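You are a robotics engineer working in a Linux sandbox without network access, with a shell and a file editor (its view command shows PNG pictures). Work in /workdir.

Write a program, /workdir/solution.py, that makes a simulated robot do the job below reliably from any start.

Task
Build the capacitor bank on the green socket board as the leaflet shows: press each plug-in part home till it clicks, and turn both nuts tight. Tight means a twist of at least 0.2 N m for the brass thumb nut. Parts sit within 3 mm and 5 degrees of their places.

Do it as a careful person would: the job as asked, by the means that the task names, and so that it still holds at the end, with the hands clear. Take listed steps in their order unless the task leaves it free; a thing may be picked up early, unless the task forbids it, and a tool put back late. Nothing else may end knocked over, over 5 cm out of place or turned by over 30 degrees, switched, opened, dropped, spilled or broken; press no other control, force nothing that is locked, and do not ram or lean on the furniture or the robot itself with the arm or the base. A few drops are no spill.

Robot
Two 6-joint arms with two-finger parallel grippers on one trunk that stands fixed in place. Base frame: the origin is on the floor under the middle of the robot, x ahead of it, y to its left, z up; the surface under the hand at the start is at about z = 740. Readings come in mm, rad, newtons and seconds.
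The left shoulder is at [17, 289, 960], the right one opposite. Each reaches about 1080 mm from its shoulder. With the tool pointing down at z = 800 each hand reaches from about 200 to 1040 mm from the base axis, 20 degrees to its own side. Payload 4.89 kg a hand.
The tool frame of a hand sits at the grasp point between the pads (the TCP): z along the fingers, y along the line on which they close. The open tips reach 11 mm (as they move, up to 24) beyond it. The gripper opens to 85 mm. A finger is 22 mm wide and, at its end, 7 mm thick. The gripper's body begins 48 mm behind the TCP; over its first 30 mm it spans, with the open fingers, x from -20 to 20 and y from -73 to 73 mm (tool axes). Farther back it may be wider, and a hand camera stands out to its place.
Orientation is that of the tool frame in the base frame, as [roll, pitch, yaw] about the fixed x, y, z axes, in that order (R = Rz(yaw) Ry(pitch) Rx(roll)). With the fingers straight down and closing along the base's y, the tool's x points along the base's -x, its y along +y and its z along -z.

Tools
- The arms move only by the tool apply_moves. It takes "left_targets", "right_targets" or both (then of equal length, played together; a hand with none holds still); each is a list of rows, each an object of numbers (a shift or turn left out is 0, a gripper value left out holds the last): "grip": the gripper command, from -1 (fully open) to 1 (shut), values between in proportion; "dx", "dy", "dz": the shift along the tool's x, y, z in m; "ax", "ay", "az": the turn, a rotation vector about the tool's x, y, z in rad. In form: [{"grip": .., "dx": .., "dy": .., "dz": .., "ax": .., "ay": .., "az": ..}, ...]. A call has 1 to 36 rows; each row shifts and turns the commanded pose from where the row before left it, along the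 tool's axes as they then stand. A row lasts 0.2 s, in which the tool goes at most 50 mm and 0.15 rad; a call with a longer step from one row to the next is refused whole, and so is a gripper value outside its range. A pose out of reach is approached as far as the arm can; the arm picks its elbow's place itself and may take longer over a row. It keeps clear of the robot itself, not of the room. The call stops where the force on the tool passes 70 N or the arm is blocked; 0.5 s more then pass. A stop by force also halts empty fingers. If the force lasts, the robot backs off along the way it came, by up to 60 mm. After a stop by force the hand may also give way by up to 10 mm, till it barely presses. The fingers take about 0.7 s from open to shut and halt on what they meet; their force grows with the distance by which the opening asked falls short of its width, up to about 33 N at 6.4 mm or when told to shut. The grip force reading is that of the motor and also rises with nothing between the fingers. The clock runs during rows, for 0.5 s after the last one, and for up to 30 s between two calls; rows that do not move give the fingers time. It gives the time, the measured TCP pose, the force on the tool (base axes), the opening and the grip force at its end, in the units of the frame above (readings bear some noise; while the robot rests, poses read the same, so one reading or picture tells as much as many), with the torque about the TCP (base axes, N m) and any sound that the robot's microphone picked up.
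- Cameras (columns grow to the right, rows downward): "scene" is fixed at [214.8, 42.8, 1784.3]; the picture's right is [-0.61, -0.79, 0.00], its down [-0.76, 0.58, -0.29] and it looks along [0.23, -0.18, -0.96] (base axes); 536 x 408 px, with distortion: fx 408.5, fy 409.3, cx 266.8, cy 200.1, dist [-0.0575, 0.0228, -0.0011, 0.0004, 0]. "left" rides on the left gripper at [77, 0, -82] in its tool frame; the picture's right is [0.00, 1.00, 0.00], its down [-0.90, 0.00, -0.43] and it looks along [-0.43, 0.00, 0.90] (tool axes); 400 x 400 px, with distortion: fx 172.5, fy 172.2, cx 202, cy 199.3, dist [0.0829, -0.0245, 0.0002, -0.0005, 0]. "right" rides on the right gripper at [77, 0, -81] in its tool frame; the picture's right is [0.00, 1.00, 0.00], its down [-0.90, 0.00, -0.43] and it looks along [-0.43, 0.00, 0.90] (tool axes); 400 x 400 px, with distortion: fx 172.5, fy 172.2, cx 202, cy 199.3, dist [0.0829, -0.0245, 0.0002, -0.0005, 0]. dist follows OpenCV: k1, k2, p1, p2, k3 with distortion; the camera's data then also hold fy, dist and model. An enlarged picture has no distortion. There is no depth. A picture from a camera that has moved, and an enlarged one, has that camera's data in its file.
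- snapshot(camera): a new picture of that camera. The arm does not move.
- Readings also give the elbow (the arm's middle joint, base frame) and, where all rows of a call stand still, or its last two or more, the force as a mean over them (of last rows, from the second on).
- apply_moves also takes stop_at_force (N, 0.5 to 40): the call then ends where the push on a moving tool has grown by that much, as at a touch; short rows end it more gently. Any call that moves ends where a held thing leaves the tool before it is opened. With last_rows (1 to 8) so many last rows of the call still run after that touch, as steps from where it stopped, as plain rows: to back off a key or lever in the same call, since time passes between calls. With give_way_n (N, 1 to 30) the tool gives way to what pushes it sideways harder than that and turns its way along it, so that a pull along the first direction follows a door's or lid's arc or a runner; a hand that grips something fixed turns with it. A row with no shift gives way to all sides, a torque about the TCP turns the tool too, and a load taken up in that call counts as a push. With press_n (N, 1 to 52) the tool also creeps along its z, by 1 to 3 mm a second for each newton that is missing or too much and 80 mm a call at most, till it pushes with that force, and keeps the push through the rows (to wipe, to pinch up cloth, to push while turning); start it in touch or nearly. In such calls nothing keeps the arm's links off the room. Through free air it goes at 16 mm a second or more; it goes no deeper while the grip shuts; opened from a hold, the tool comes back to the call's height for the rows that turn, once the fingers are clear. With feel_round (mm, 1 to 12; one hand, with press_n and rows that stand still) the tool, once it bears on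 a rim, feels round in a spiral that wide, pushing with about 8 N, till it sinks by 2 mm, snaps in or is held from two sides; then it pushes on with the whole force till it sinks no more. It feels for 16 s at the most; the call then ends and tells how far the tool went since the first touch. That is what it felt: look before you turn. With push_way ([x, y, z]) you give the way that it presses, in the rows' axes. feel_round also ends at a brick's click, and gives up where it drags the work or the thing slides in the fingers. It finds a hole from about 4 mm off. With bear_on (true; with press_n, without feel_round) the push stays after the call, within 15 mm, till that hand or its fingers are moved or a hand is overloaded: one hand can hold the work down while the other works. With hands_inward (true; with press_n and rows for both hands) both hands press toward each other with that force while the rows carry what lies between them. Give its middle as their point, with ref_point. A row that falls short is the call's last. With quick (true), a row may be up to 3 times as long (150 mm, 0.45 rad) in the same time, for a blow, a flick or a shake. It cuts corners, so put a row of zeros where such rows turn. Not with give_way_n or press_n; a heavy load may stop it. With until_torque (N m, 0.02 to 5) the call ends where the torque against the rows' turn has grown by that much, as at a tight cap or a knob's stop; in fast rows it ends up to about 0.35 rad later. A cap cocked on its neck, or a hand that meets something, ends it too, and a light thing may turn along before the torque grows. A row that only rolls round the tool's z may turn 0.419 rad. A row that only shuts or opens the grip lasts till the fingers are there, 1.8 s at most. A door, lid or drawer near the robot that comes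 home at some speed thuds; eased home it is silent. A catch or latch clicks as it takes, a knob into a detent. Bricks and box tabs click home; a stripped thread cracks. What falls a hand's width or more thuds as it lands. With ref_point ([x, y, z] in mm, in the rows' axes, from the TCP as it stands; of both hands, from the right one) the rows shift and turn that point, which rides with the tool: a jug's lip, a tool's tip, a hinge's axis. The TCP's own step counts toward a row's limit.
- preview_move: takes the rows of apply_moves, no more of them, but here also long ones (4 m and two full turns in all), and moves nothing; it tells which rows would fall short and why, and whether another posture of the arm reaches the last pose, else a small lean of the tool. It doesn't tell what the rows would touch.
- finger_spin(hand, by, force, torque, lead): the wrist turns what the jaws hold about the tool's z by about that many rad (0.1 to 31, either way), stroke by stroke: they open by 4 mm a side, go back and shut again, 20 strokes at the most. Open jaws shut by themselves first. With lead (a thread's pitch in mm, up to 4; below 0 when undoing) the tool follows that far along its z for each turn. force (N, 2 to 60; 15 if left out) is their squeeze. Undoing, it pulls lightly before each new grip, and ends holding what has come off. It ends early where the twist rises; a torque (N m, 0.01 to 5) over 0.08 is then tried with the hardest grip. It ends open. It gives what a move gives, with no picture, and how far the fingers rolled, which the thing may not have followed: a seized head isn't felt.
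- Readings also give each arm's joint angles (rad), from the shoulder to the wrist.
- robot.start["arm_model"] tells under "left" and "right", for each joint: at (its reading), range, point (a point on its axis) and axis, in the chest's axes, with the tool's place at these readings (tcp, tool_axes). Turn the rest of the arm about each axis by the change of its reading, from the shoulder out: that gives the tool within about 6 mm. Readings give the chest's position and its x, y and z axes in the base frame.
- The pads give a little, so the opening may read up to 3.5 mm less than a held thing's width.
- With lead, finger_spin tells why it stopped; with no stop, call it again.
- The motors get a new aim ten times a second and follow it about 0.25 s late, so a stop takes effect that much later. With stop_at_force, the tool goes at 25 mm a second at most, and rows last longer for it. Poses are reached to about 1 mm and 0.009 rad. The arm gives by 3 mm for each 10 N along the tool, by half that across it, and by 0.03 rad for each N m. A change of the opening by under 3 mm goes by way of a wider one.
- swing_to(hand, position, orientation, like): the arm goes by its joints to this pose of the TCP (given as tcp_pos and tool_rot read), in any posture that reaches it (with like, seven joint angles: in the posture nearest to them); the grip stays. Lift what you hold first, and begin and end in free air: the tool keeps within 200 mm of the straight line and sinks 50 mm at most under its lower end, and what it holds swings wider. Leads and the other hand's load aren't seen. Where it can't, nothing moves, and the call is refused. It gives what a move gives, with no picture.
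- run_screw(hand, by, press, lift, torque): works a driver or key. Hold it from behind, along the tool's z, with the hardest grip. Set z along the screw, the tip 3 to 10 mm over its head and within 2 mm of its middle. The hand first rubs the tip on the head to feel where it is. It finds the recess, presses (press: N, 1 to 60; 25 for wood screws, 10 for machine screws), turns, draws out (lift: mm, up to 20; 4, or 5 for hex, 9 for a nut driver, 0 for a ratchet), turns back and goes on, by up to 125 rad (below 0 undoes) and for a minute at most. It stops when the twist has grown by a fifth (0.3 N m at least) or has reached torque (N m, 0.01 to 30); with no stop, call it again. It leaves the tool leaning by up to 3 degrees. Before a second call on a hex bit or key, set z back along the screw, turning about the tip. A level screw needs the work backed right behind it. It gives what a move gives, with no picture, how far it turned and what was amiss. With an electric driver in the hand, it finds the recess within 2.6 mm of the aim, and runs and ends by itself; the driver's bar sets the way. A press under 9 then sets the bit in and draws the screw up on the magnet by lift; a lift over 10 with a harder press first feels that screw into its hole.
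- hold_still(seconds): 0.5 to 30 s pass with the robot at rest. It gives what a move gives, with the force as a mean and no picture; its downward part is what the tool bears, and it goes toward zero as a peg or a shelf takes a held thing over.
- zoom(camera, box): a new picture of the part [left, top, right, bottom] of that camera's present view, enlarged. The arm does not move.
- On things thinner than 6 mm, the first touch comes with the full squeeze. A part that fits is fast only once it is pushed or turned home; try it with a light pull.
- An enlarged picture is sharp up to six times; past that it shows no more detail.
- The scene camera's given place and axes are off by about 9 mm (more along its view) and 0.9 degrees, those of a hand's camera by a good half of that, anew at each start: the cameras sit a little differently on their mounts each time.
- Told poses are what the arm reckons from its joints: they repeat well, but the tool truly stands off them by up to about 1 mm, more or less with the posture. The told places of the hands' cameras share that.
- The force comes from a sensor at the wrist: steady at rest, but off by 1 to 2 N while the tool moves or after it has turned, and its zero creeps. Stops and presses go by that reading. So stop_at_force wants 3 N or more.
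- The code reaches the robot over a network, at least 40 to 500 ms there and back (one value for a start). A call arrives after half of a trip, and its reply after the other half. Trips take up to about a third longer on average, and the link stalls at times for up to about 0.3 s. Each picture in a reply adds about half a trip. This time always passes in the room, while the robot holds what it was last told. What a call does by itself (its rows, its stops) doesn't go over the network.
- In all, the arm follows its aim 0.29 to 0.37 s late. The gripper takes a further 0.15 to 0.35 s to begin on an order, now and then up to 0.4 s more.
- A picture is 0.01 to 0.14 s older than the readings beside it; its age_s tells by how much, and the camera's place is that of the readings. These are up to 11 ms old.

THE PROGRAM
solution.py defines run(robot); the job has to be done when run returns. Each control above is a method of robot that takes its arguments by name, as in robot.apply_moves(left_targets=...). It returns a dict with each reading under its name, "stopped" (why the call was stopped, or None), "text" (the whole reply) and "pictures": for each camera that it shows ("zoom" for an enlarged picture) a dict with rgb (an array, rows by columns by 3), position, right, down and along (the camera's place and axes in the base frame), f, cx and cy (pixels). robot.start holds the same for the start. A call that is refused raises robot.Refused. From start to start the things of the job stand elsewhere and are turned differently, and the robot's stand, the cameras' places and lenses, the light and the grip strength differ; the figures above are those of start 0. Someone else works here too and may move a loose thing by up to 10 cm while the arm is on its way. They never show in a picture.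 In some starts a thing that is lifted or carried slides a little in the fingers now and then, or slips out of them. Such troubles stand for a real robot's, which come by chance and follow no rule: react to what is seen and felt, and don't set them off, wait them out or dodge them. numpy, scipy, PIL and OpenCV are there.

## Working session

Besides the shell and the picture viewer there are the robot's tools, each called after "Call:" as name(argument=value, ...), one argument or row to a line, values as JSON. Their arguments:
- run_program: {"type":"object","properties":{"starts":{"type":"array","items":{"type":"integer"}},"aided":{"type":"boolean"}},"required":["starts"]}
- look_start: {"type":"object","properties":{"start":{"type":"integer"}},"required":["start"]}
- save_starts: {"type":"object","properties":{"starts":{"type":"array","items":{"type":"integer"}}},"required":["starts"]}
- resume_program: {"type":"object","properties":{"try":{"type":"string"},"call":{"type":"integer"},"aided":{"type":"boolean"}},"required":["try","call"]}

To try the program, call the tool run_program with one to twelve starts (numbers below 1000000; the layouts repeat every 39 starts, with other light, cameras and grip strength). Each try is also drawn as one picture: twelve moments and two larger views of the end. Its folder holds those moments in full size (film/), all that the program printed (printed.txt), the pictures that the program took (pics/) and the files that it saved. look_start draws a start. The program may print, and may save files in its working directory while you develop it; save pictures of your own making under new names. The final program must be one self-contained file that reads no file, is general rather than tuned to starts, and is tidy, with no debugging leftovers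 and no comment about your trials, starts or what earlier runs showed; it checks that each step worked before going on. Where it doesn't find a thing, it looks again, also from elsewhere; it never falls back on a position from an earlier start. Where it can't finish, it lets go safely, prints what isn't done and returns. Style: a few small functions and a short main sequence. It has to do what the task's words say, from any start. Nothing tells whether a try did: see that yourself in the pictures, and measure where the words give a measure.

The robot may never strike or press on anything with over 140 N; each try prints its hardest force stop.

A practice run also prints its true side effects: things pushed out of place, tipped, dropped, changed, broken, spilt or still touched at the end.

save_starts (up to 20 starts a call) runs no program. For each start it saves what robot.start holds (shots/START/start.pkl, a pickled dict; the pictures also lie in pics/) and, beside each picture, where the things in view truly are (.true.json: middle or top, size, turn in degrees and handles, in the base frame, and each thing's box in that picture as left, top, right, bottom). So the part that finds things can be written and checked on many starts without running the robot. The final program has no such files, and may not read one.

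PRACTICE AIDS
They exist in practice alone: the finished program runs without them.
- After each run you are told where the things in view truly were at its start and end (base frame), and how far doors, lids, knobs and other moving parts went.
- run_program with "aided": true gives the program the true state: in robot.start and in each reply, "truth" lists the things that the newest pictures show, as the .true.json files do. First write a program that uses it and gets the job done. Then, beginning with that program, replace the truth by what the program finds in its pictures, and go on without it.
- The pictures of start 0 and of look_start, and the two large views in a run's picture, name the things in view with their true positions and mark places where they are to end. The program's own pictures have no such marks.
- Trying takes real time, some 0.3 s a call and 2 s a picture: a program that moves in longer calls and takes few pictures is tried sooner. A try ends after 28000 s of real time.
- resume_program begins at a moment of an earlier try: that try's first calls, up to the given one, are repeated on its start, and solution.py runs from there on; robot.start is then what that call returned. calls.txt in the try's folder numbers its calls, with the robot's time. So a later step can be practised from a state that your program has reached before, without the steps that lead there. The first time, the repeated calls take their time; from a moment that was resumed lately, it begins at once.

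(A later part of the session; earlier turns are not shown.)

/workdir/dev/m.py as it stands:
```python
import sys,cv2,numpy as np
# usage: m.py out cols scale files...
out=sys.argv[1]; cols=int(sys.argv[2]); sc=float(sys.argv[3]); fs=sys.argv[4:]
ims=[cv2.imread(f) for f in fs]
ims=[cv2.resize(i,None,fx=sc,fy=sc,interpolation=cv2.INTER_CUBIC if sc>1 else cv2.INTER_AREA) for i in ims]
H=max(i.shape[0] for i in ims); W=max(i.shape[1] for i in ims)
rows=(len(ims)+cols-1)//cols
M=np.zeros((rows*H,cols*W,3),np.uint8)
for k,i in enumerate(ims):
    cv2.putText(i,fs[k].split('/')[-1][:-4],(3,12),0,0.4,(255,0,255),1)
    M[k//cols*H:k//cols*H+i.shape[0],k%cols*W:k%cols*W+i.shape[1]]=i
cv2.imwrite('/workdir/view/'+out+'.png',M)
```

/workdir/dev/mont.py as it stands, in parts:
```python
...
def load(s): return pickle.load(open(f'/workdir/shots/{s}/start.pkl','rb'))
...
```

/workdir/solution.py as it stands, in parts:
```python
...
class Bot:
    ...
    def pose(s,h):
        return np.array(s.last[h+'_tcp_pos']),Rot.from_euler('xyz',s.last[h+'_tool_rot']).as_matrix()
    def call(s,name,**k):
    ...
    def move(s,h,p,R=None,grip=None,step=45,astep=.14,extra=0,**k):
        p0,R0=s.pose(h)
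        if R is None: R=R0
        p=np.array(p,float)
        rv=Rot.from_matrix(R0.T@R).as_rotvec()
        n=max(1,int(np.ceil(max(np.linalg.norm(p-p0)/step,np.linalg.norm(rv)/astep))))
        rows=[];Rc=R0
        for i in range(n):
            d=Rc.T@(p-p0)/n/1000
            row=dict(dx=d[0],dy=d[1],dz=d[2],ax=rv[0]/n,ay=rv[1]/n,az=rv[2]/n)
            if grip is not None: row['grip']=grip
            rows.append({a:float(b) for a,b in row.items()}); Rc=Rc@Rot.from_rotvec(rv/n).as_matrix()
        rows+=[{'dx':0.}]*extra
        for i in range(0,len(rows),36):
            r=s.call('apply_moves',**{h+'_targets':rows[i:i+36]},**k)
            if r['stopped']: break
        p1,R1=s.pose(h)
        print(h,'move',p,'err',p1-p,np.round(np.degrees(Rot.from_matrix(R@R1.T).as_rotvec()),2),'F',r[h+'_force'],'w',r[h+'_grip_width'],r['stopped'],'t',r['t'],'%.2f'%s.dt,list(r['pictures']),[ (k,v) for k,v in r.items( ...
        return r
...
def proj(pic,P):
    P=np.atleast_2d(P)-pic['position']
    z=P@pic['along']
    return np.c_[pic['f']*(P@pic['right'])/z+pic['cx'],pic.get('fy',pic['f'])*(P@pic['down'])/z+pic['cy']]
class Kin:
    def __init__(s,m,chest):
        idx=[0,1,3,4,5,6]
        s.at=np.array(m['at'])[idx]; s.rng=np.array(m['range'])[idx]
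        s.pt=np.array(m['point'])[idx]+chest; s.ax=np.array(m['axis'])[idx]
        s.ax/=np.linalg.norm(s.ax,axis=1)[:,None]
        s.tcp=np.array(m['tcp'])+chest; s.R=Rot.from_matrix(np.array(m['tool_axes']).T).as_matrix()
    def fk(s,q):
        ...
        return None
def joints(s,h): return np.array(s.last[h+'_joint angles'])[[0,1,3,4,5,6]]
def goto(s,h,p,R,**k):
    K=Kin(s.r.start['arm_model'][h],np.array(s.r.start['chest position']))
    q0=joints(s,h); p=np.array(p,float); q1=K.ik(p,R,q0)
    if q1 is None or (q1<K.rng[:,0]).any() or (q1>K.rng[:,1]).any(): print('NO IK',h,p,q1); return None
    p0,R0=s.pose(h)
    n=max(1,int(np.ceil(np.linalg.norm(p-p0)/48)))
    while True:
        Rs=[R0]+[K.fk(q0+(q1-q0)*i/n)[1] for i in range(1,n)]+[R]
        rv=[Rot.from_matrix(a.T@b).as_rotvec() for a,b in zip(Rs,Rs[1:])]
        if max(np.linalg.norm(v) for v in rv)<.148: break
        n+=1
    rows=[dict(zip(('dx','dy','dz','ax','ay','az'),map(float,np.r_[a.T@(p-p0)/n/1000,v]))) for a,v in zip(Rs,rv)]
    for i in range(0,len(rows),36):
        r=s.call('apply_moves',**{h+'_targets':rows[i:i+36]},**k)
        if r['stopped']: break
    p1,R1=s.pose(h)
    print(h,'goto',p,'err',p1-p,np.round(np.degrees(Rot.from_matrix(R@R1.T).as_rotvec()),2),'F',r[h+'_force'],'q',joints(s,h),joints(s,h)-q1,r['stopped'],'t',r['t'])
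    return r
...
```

View /workdir/view/a.png

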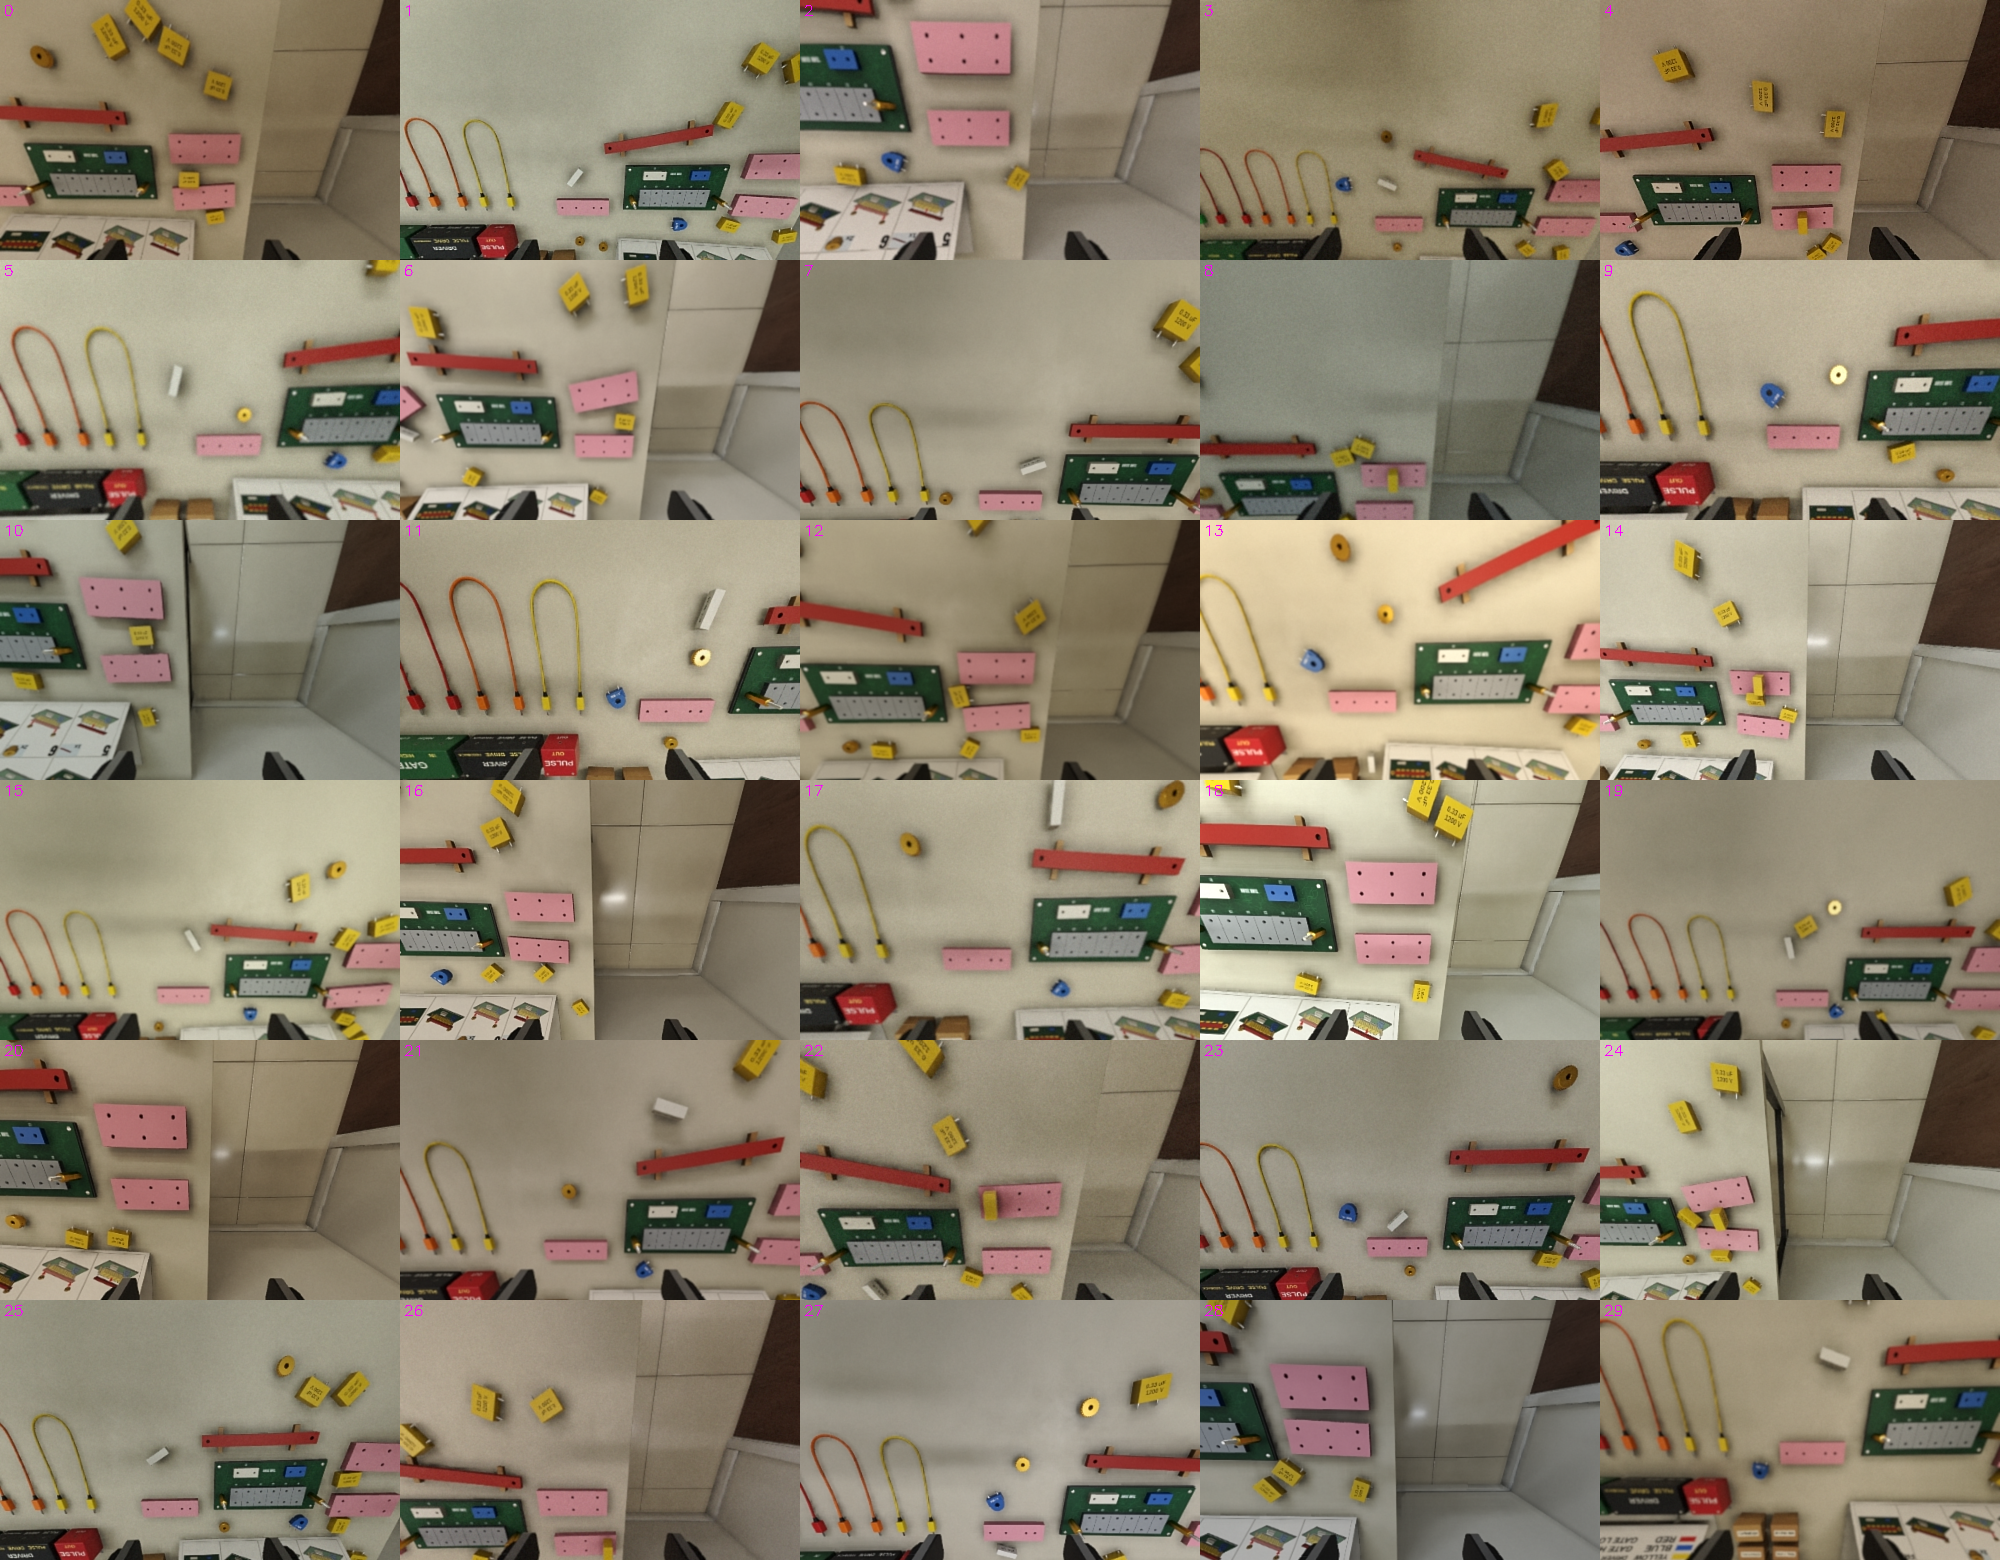

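```bash
cd /workdir; cat > dev/p1.py <<'EOF'
"""Builds the capacitor bank: six capacitors, sensor, resistor, clamp bar and two thumb nuts.

Lengths are in mm, angles in degrees, and poses are 4 x 4 matrices in the robot's base frame.
"""
import itertools

import cv2
import numpy as np
from scipy import ndimage
from scipy.optimize import least_squares
from scipy.spatial.transform import Rotation

TABLE = 740.0
SOCKET_TOP = TABLE + 22
TRAVEL = TABLE + 135
inv = np.linalg.inv
norm = np.linalg.norm


class Trouble(Exception):
    """A step did not come out as it should."""


# ---------------------------------------------------------------- geometry

def frame(at=(0, 0, 0), axes=np.eye(3)):
    pose = np.eye(4)
    pose[:3, :3], pose[:3, 3] = axes, at
    return pose


def shift(x=0.0, y=0.0, z=0.0):
    return frame((x, y, z))


def turn(axis, degrees):
    return frame(axes=cv2.Rodrigues(np.eye(3)['xyz'.index(axis)] * np.radians(degrees))[0])


def nudge(step):
    """The pose made of a shift and a rotation vector in radians."""
    return frame(step[:3], cv2.Rodrigues(np.array(step[3:], float))[0])


def carry(pose, points):
    return np.asarray(points) @ pose[:3, :3].T + pose[:3, 3]


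def twist(a, b):
    """The rotation vector from pose a to pose b, in the axes of a."""
    return Rotation.from_matrix(a[:3, :3].T @ b[:3, :3]).as_rotvec()


def apart(a, b):
    """The distance and the angle between two poses."""
    return norm(a[:3, 3] - b[:3, 3]), np.degrees(norm(twist(a, b)))


def at_height(pose, z):
    return shift(z=z - pose[2, 3]) @ pose


def corners(low, high):
    return np.array(list(itertools.product(*zip(low, high))), float)


DOWN = turn('y', 180)


# ---------------------------------------------------------------- the arms

class Arm:
    """One arm with its gripper and its hand camera."""
    JOINTS = [0, 1, 3, 4, 5, 6]

    def __init__(self, robot, name, readings):
        self.robot, self.name, self.readings = robot, name, readings
        self.side = 1 if name == 'left' else -1
        self.offset = np.zeros(3)
        model, chest = readings['arm_model'][name], readings['chest position']
        self.rest, self.limits, points, axes = (
            np.array(model[key])[self.JOINTS] for key in ('at', 'range', 'point', 'axis'))
        self.points, self.axes = points + chest, axes / norm(axes, axis=1, keepdims=True)
        self.rest_tool = frame(np.add(model['tcp'], chest),
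                               Rotation.from_matrix(np.transpose(model['tool_axes'])).as_matrix())
        self.lens = picture = readings['pictures'][name]
        camera_axes = np.c_[picture['right'], picture['down'], picture['along']]
        self.mount = inv(self.tool) @ frame(picture['position'], Rotation.from_matrix(camera_axes).as_matrix())

    def read(self, what):
        return np.array(self.readings[f'{self.name}_{what}'])

    @property
    def told(self):
        return frame(self.read('tcp_pos'), Rotation.from_euler('xyz', self.read('tool_rot')).as_matrix())

    @property
    def tool(self):
        return frame(self.offset) @ self.told

    def forward(self, joints):
        """The tool's pose at these joint angles, with a point on each joint's axis and that axis."""
        chain, points, axes = np.eye(4), [], []
        for point, axis, angle in zip(self.points, self.axes, joints - self.rest):
            points.append(carry(chain, point))
            axes.append(chain[:3, :3] @ axis)
            swing = cv2.Rodrigues(axis * angle)[0]
            chain = chain @ frame(point - swing @ point, swing)
        return chain @ self.rest_tool, np.array(points), np.array(axes)

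    def solve(self, goal):
        """The joint angles for a pose, or None where it is not comfortably in reach."""
        joints = self.rest.copy()
        heading = self.rest_tool[:2, 0] @ goal[:2, :2]
        joints[5] -= np.arctan2(heading[1], heading[0]) * np.sign(self.axes[5] @ self.rest_tool[:3, 2])
        for _ in range(40):
            pose, points, axes = self.forward(joints)
            miss = np.r_[(goal - pose)[:3, 3] / 300, pose[:3, :3] @ twist(pose, goal)]
            if norm(miss) < 1e-3:
                joints[5] = (joints[5] + np.pi) % (2 * np.pi) - np.pi
                room = np.minimum(joints - self.limits[:, 0], self.limits[:, 1] - joints)
                fine = room.min() > 0.08 and joints[2] > 0.25 and np.sin(joints[4]) > 0.3
                return joints if fine else None
            slopes = np.r_[np.cross(axes, pose[:3, 3] - points).T / 300, axes.T]
            step = np.linalg.solve(slopes.T @ slopes + 1e-4 * np.eye(6), slopes.T @ miss)
            joints += step / max(1, np.abs(step).max() / 0.4)
        return None

    def call(self, control, **arguments):
        reply = getattr(self.robot, control)(**arguments)
        self.readings.update(reply)
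        return reply

    def play(self, rows, **options):
        for first in range(0, len(rows), 36):
            reply = self.call('apply_moves', **{self.name + '_targets': rows[first:first + 36]}, **options)
            if reply['stopped']:
                break
        return reply

    def path(self, goal, stride):
        """Poses along the straight line to the goal, turning the way that the wrist can."""
        start, now = self.tool, self.read('joint angles')[self.JOINTS]
        distance, angle = apart(start, goal)
        end = self.solve(goal) if angle > 20 else now
        if end is None:
            raise Trouble(f'the {self.name} hand cannot reach {goal[:3, 3].round()}')
        for count in itertools.count(int(max(distance / stride, angle / 8.4)) + 1):
            poses = [start]
            for share in np.arange(1, count) / count:
                axes = (self.forward(now + (end - now) * share)[0] if angle > 20
                        else start @ nudge(np.r_[0, 0, 0, twist(start, goal) * share]))
                poses.append(frame((start + (goal - start) * share)[:3, 3], axes[:3, :3]))
            poses.append(goal)
            if max(apart(a, b)[1] for a, b in zip(poses, poses[1:])) < 8.5:
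                return poses

    def move(self, goal, stride=48, **options):
        """Moves the tool straight to the goal and lets it settle."""
        poses = self.path(goal, stride)
        steps = [np.r_[(inv(a) @ b)[:3, 3] / 1000, twist(a, b)] for a, b in zip(poses, poses[1:])]
        rows = [dict(zip(('dx', 'dy', 'dz', 'ax', 'ay', 'az'), step.tolist())) for step in steps]
        return self.play(rows + [{'dx': 0.0}], **options)

    def open(self, gap):
        self.play([{'grip': max(-1.0, 1 - gap / 42.7)}])

    def shut(self):
        self.play([{'grip': 1.0}])
        return float(self.read('grip_width'))

    def look(self, points):
        """An enlarged picture that takes in these points."""
        seen = carry(inv(self.tool @ self.mount), points)
        flat = seen[:, :2] / np.maximum(seen[:, 2:], 10)
        square = np.minimum((flat ** 2).sum(1, keepdims=True), 2)
        bend = 1 + self.lens['dist'][0] * square + self.lens['dist'][1] * square ** 2
        size = self.lens['rgb'].shape[0]
        spots = np.clip(flat * bend * self.lens['f'] + (self.lens['cx'], self.lens['cy']), 0, size)
        side = max(np.ptp(spots, axis=0).max(), size / 6)
        corner = np.clip((spots.min(0) + spots.max(0) - side) / 2, 0, size - side)
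        reply = self.robot.zoom(camera=self.name, box=np.r_[corner, corner + side].tolist())
        return View(self, reply['pictures']['zoom'])
EOF
cat > dev/c1.py <<'EOF'

import pickle
LOG=[]
class View:
    def __init__(self, arm, picture):
        self.arm=arm; self.told=arm.told; self.p=picture
    def project(self,P):
        s=carry(inv(self.told@self.arm.mount),P); return s[:,:2]/s[:,2:]*self.p['f']+(self.p['cx'],self.p['cy'])
TRUTH={}
class Spy:
    def __init__(s,r): s.r=r; s.start=r.start; s.truth=None
    def zoom(s,**k):
        r=s.r.zoom(**k); s.truth=r.get('truth'); return r
    def __getattr__(s,n): return getattr(s.r,n)
def run(robot):
    spy=Spy(robot); rd=dict(robot.start)
    arms=[Arm(spy,n,rd) for n in('left','right')]
    def look(a,pts,tag,**k):
        v=a.look(pts); LOG.append(dict(arm=a.name,told=a.told,pic=dict(v.p),tag=tag,truth=spy.truth,**k))
        tr=spy.truth['things'] if isinstance(spy.truth,dict) else spy.truth
        for t in tr or []: TRUTH[(t['name'],tuple(t['centre']))]=t
        return v
    def go(a,p):
        r=a.move(p)
        if r['stopped']: print('STOP',a.name,r['stopped'])
    def eye(a,at,yaw=0,tilt=0):
        R=turn('z',yaw)@DOWN@turn('y',tilt)
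        return frame(np.array(at)-R[:3,:3]@a.mount[:3,3],R[:3,:3])
    def park(a): go(a,shift(450,a.side*400,1000)@DOWN)
    for x in (770,445):
        for a in arms:
            go(a,eye(a,(x-30,a.side*265,TABLE+420)))
            for y in (130,400):
                look(a,corners((x-165,a.side*y-145,TABLE),(x+165,a.side*y+145,TABLE)),'survey')
    B=[t for t in TRUTH.values() if t['name']=='socket board']
    if not B:
        print('no board',set(k[0] for k in TRUTH)); return
    b=np.array(B[0]['centre']); b[2]=SOCKET_TOP
    box=b+corners((-48,-82,0),(45,82,0))
    for a,o in (arms,arms[::-1]):
        park(o)
        for off,yaw,tilt in (((-70,0,300),0,0),((-30,a.side*70,210),0,0),((0,-90,215),85,0),((0,90,215),-85,0),((0,a.side*170,190),-a.side*90,-35)):
            go(a,eye(a,b+off,yaw,tilt)); look(a,box,'board')
    park(arms[1])
    parts=[t for t in TRUTH.values() if any(w in t['name'] for w in('capacitor','sensor','resistor','nut','clamp bar'))]
    parts.sort(key=lambda t:-t['centre'][1])
    cur=None
    for i,t in enumerate(parts):
        c=np.array(t['centre']); a=arms[int(c[1]<b[1])]; c[2]=TABLE+12
        if cur is not None and cur is not a: park(cur)
        cur=a; r=135 if 'bar' in t['name'] else 90
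        for off in ((-10,0,225),(-60,a.side*120,215)):
            go(a,eye(a,c+off)); look(a,c+corners((-r,-r,0),(r,r,0)),'part',part=t,index=i)
    pickle.dump(dict(log=LOG,truth=list(TRUTH.values()),start={k:v for k,v in robot.start.items() if k!='truth'}),open('data.pkl','wb'))
    print(len(parts),'parts',sorted(set(k[0] for k in TRUTH)))
EOF
cat dev/p1.py dev/c1.py > solution.py; python3 - <<'EOF'
import sys,pickle,time; sys.path.insert(0,'/workdir')
from solution import *
d=pickle.load(open('shots/1/start.pkl','rb'))
for n in('left','right'):
    a=Arm(None,n,d); print(a.mount.round(3))
    for yaw in (0,85,-85,150,-150):
        for tilt in (0,-45):
            g=shift(500,a.side*100,900)@turn('z',yaw)@DOWN@turn('y',tilt); t=time.time(); q=a.solve(g); print(n,yaw,tilt,None if q is None else q.round(2),round(time.time()-t,4))
EOF
```

```text
[[-1.0000e-03 -9.0300e-01 -4.3000e-01  7.6534e+01]
 [ 1.0000e+00  0.0000e+00 -2.0000e-03 -1.5740e+00]
 [ 2.0000e-03 -4.3000e-01  9.0300e-01 -8.1654e+01]
 [ 0.0000e+00  0.0000e+00  0.0000e+00  1.0000e+00]]
left 0 0 [0.38 0.26 1.93 2.19 1.57 0.38] 0.0009
left 0 -45 [0.55 0.36 2.33 3.39 1.95 0.41] 0.001
left 85 0 [0.38 0.26 1.94 2.19 1.57 1.86] 0.0006
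left 85 -45 [0.65 0.53 1.6  1.64 2.21 2.3 ] 0.0008
left -85 0 [ 0.38  0.26  1.93  2.19  1.57 -1.1 ] 0.0006
left -85 -45 [ 0.04  0.23  2.27  2.63  0.79 -1.4 ] 0.0008
left 150 0 None 0.0006
left 150 -45 None 0.0006
left -150 0 [ 0.38  0.26  1.93  2.19  1.57 -2.24] 0.0006
left -150 -45 [ 0.17  0.5   1.61  1.45  1.1  -2.61] 0.0006
[[-2.00e-03 -9.03e-01 -4.30e-01  7.75e+01]
 [ 1.00e+00 -1.00e-03 -2.00e-03 -1.00e-02]
 [ 1.00e-03 -4.30e-01  9.03e-01 -8.14e+01]
 [ 0.00e+00  0.00e+00  0.00e+00  1.00e+00]]
right 0 0 [0.38 0.26 1.93 2.19 1.57 0.38] 0.0007
right 0 -45 [0.55 0.36 2.33 3.39 1.95 0.41] 0.0011
right 85 0 [ 0.38  0.26  1.94  2.19  1.57 -1.1 ] 0.0006
right 85 -45 [ 0.04  0.23  2.27  2.63  0.79 -1.4 ] 0.0008
right -85 0 [0.38 0.26 1.93 2.19 1.57 1.86] 0.0006
right -85 -45 [0.65 0.53 1.6  1.64 2.21 2.3 ] 0.0008
right 150 0 [ 0.38  0.26  1.94  2.19  1.57 -2.24] 0.0006
right 150 -45 [ 0.17  0.5   1.61  1.45  1.1  -2.61] 0.0006
right -150 0 None 0.0006
right -150 -45 None 0.0006
```

Call:
run_program(
  starts=[13,24],
  aided=true,
)

```text
start 13: the program ran to its end; ended at 106 s after 80 calls; force stops 0; side effects: none; picture: runs/011_start13/film.png
truly, at the start (base frame, mm): red clamp bar middle [431.0, 53.0, 755.0], turned -69.0 degrees; yellow tank capacitor middle [444.0, 246.0, 750.0], turned 33.0 degrees; yellow tank capacitor middle [545.0, 258.0, 767.0], turned -90.0 degrees; yellow tank capacitor middle [601.0, 346.0, 750.0], turned 165.0 degrees; yellow tank capacitor middle [716.0, 267.0, 750.0], turned 162.0 degrees; yellow tank capacitor middle [445.0, 300.0, 750.0], turned -81.0 degrees; yellow tank capacitor middle [731.0, 353.0, 750.0], turned -146.0 degrees; blue current sensor middle [573.0, -283.0, 748.0], turned 142.0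 degrees; white bleeder resistor middle [808.0, -189.0, 753.0], turned -180.0 degrees; brass thumb nut middle [498.0, -142.0, 749.0], turned 52.0 degrees; brass thumb nut middle [419.0, -202.0, 749.0], turned 51.0 degrees; antistatic pad middle [652.0, -196.0, 747.0], turned -90.0 degrees; antistatic pad middle [651.0, 258.0, 747.0], turned -91.0 degrees; socket board middle [600.0, 30.0, 778.0], turned -90.0 degrees; antistatic pad middle [545.0, 258.0, 747.0], turned -90.0 degrees; small parts carton middle [825.0, -258.0, 785.0], turned -90.0 degrees
truly, at the end (base frame, mm): red clamp bar middle [431.0, 53.0, 755.0], turned -69.0 degrees; yellow tank capacitor middle [444.0, 246.0, 750.0], turned 33.0 degrees; yellow tank capacitor middle [545.0, 258.0, 767.0], turned -90.0 degrees; yellow tank capacitor middle [601.0, 346.0, 750.0], turned 165.0 degrees; yellow tank capacitor middle [716.0, 267.0, 750.0], turned 162.0 degrees; yellow tank capacitor middle [445.0, 300.0, 750.0], turned -81.0 degrees; yellow tank capacitor middle [731.0, 353.0, 750.0], turned -146.0 degrees; blue current sensor middle [573.0, -283.0, 748.0], turned 142.0 degrees; white bleeder resistor middle [808.0, -189.0, 753.0], turned -180.0 degrees; brass thumb nut middle [498.0, -142.0, 749.0], turned 52.0 degrees; brass thumb nut middle [419.0, -202.0, 749.0], turned 51.0 degrees; yellow patch plug middle [640.0, -381.0, 747.0], turned -90.0 degrees; yellow patch plug middle [640.0, -447.0, 747.0], turned -90.0 degrees; yellow patch lead middle [526.0, -414.0, 743.0]; orange patch plug middle [640.0, -499.0, 747.0], turned -90.0 degrees; orange patch lead middle [526.0, -532.0, 743.0]
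11 parts ['antistatic pad', 'bar rest', 'blue current sensor', 'brass thumb nut', 'leaflet', 'orange patch lead', 'orange patch plug', 'red clamp bar', 'small parts carton', 'socket board', 'white bleeder resistor', 'yellow patch lead', 'yellow patch plug', 'yellow tank capacitor']

start 24: the program ran to its end; ended at 11 s after 12 calls; force stops 0; side effects: none; picture: runs/011_start24/film.png
truly, at the start (base frame, mm): red clamp bar middle [593.0, 5.0, 755.0], turned -87.0 degrees; yellow tank capacitor middle [679.0, 256.0, 763.0], turned 95.0 degrees; yellow tank capacitor middle [686.0, 183.0, 755.0], turned -48.0 degrees; yellow tank capacitor middle [883.0, 303.0, 750.0], turned -47.0 degrees; yellow tank capacitor middle [497.0, 224.0, 750.0], turned -76.0 degrees; yellow tank capacitor middle [787.0, 237.0, 755.0], turned 178.0 degrees; yellow tank capacitor middle [445.0, 312.0, 750.0], turned -5.0 degrees; blue current sensor middle [546.0, -176.0, 748.0], turned 23.0 degrees; white bleeder resistor middle [518.0, -19.0, 753.0], turned -65.0 degrees; brass thumb nut middle [798.0, 151.0, 749.0], turned 78.0 degrees; brass thumb nut middle [639.0, -156.0, 749.0], turned -164.0 degrees; antistatic pad middle [752.0, -196.0, 747.0], turned -90.0 degrees; yellow patch plug middle [740.0, -381.0, 747.0], turned -90.0 degrees; small parts carton middle [925.0, -258.0, 785.0], turned -90.0 degrees; yellow patch lead middle [626.0, -414.0, 743.0]; yellow patch plug middle [740.0, -447.0, 747.0], turned -90.0 degrees
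truly, at the end (base frame, mm): red clamp bar middle [593.0, 5.0, 755.0], turned -87.0 degrees; yellow tank capacitor middle [679.0, 256.0, 763.0], turned 95.0 degrees; yellow tank capacitor middle [686.0, 183.0, 755.0], turned -48.0 degrees; yellow tank capacitor middle [883.0, 303.0, 750.0], turned -47.0 degrees; yellow tank capacitor middle [497.0, 224.0, 750.0], turned -76.0 degrees; yellow tank capacitor middle [787.0, 237.0, 755.0], turned 178.0 degrees; yellow tank capacitor middle [445.0, 312.0, 750.0], turned -5.0 degrees; blue current sensor middle [546.0, -176.0, 748.0], turned 23.0 degrees; white bleeder resistor middle [518.0, -19.0, 753.0], turned -65.0 degrees; brass thumb nut middle [798.0, 151.0, 749.0], turned 78.0 degrees; brass thumb nut middle [639.0, -156.0, 749.0], turned -164.0 degrees; antistatic pad middle [630.0, 258.0, 747.0], turned -80.0 degrees; yellow patch lead middle [626.0, -414.0, 743.0]; antistatic pad middle [739.0, 261.0, 747.0], turned -93.0 degrees; antistatic pad middle [752.0, -196.0, 747.0], turned -90.0 degrees; yellow patch plug middle [740.0, -381.0, 747.0], turned -90.0 degrees
no board {'brass thumb nut', 'antistatic pad', 'yellow tank capacitor', 'yellow patch lead', 'yellow patch plug', 'blue current sensor', 'white bleeder resistor', 'small parts carton', 'red clamp bar'}
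```

```bash
ls /workdir/runs
```

```text
002_start1
004_start0
005_start1
006_start1
007_start1
008_start1
009_start1
010_start1
011_start13
011_start24
```

```bash
cd /workdir; python3 dev/m.py a 8 0.62 $(ls runs/011_start13/pics/*.png | grep -v 000_)
```

```text
(no output)
```

View /workdir/view/a.png

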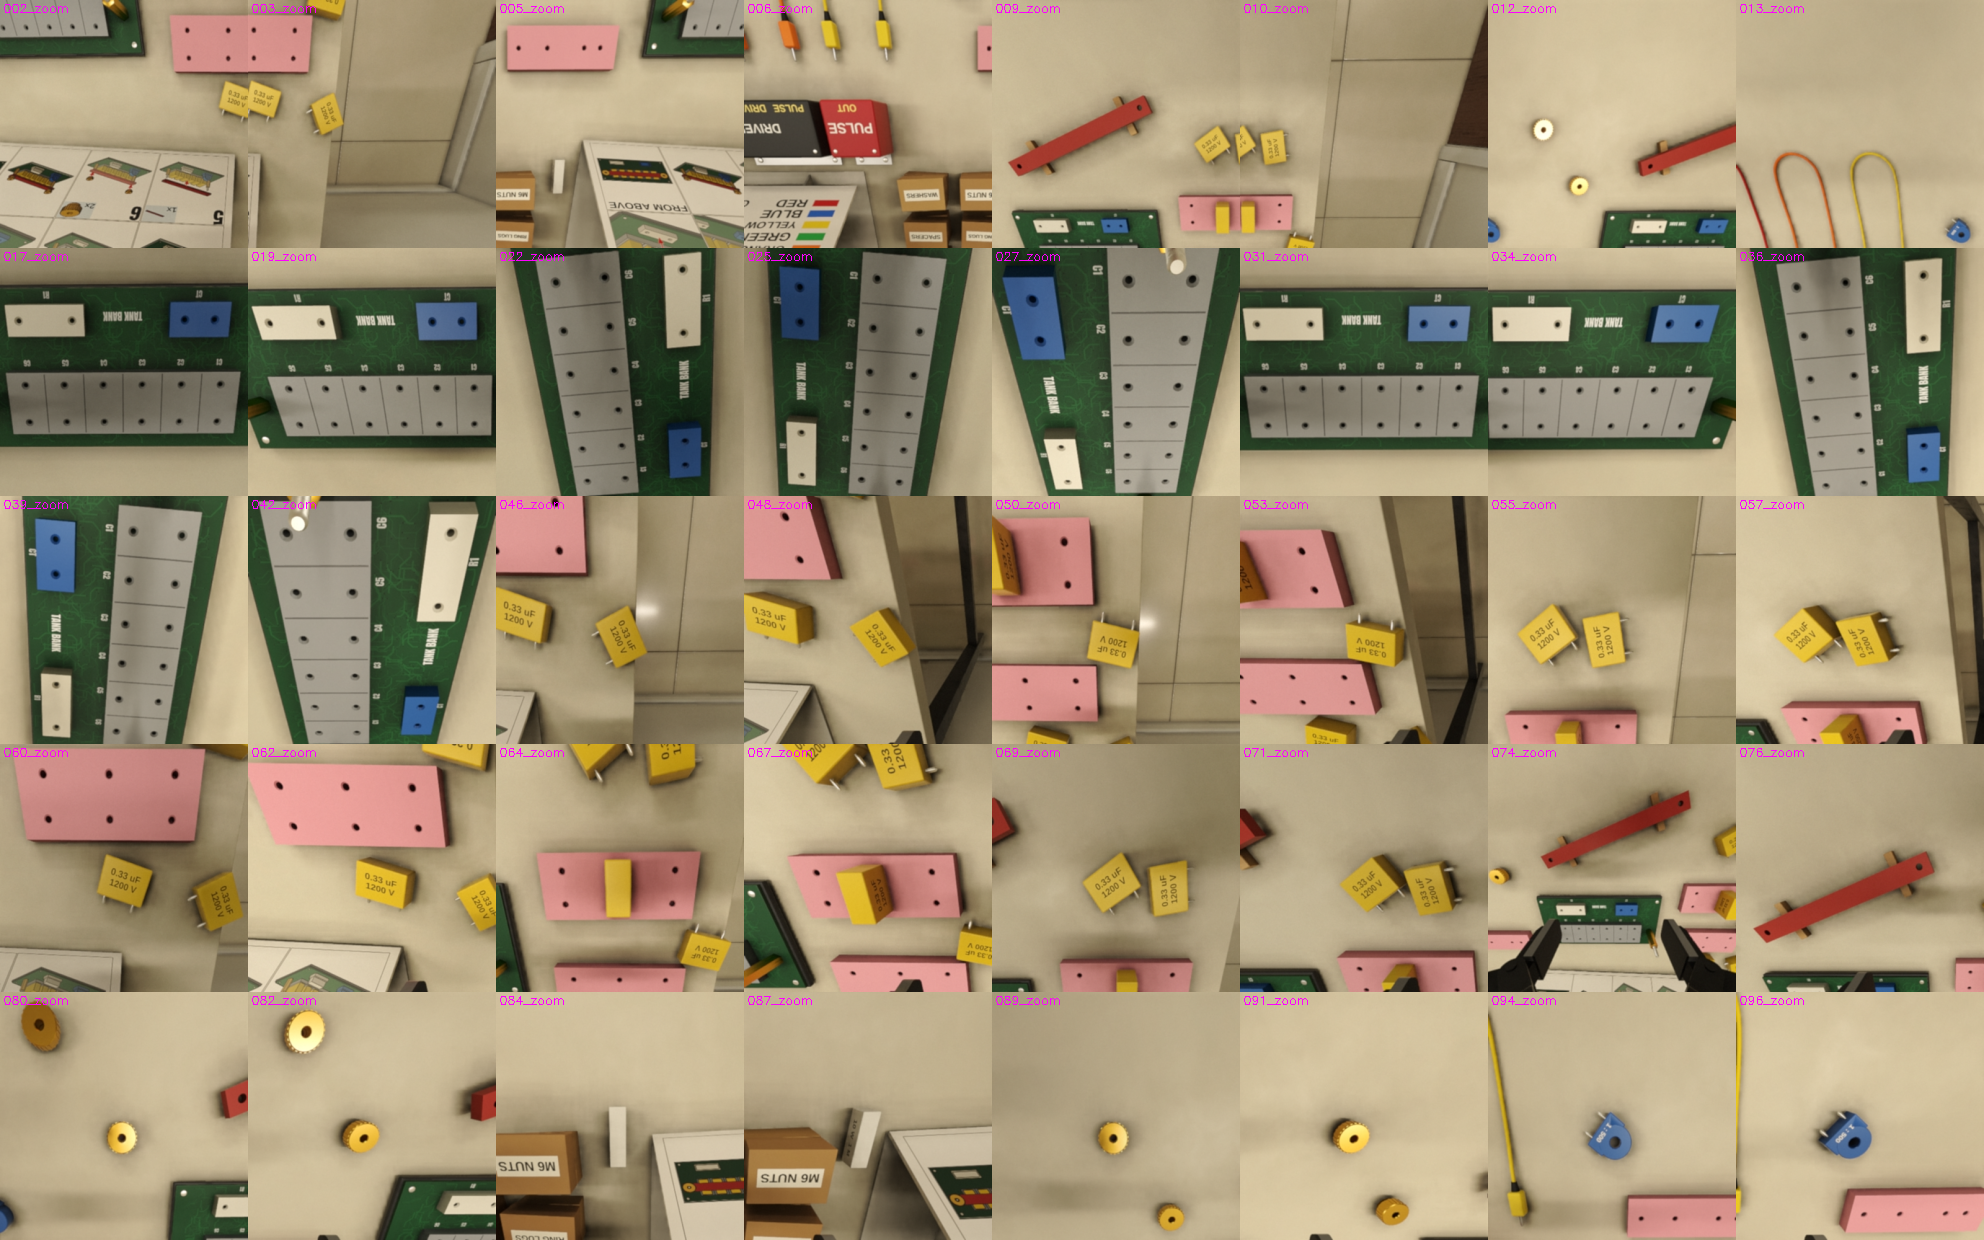

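```bash
cd /workdir; python3 - <<'EOF'
s=open('dev/c1.py').read()
s=s.replace("""            for y in (130,400):
                look(a,corners((x-165,a.side*y-145,TABLE),(x+165,a.side*y+145,TABLE)),'survey')
""","""            for y in (115,390):
                look(a,corners((x-190,a.side*y-175,TABLE),(x+190,a.side*y+175,TABLE)),'survey')
            if x==770 and not any(k[0]=='socket board' for k in TRUTH): look(a,corners((500,-230,TABLE),(1000,230,TABLE)),'wide')
""").replace("for x in (770,445)","for x in (770,455)")
s=s.replace("print(len(parts),'parts',sorted(set(k[0] for k in TRUTH)))","print(len(parts),'parts')")
open('dev/c1.py','w').write(s)
EOF
cat dev/p1.py dev/c1.py > solution.py
```

```text
(no output)
```

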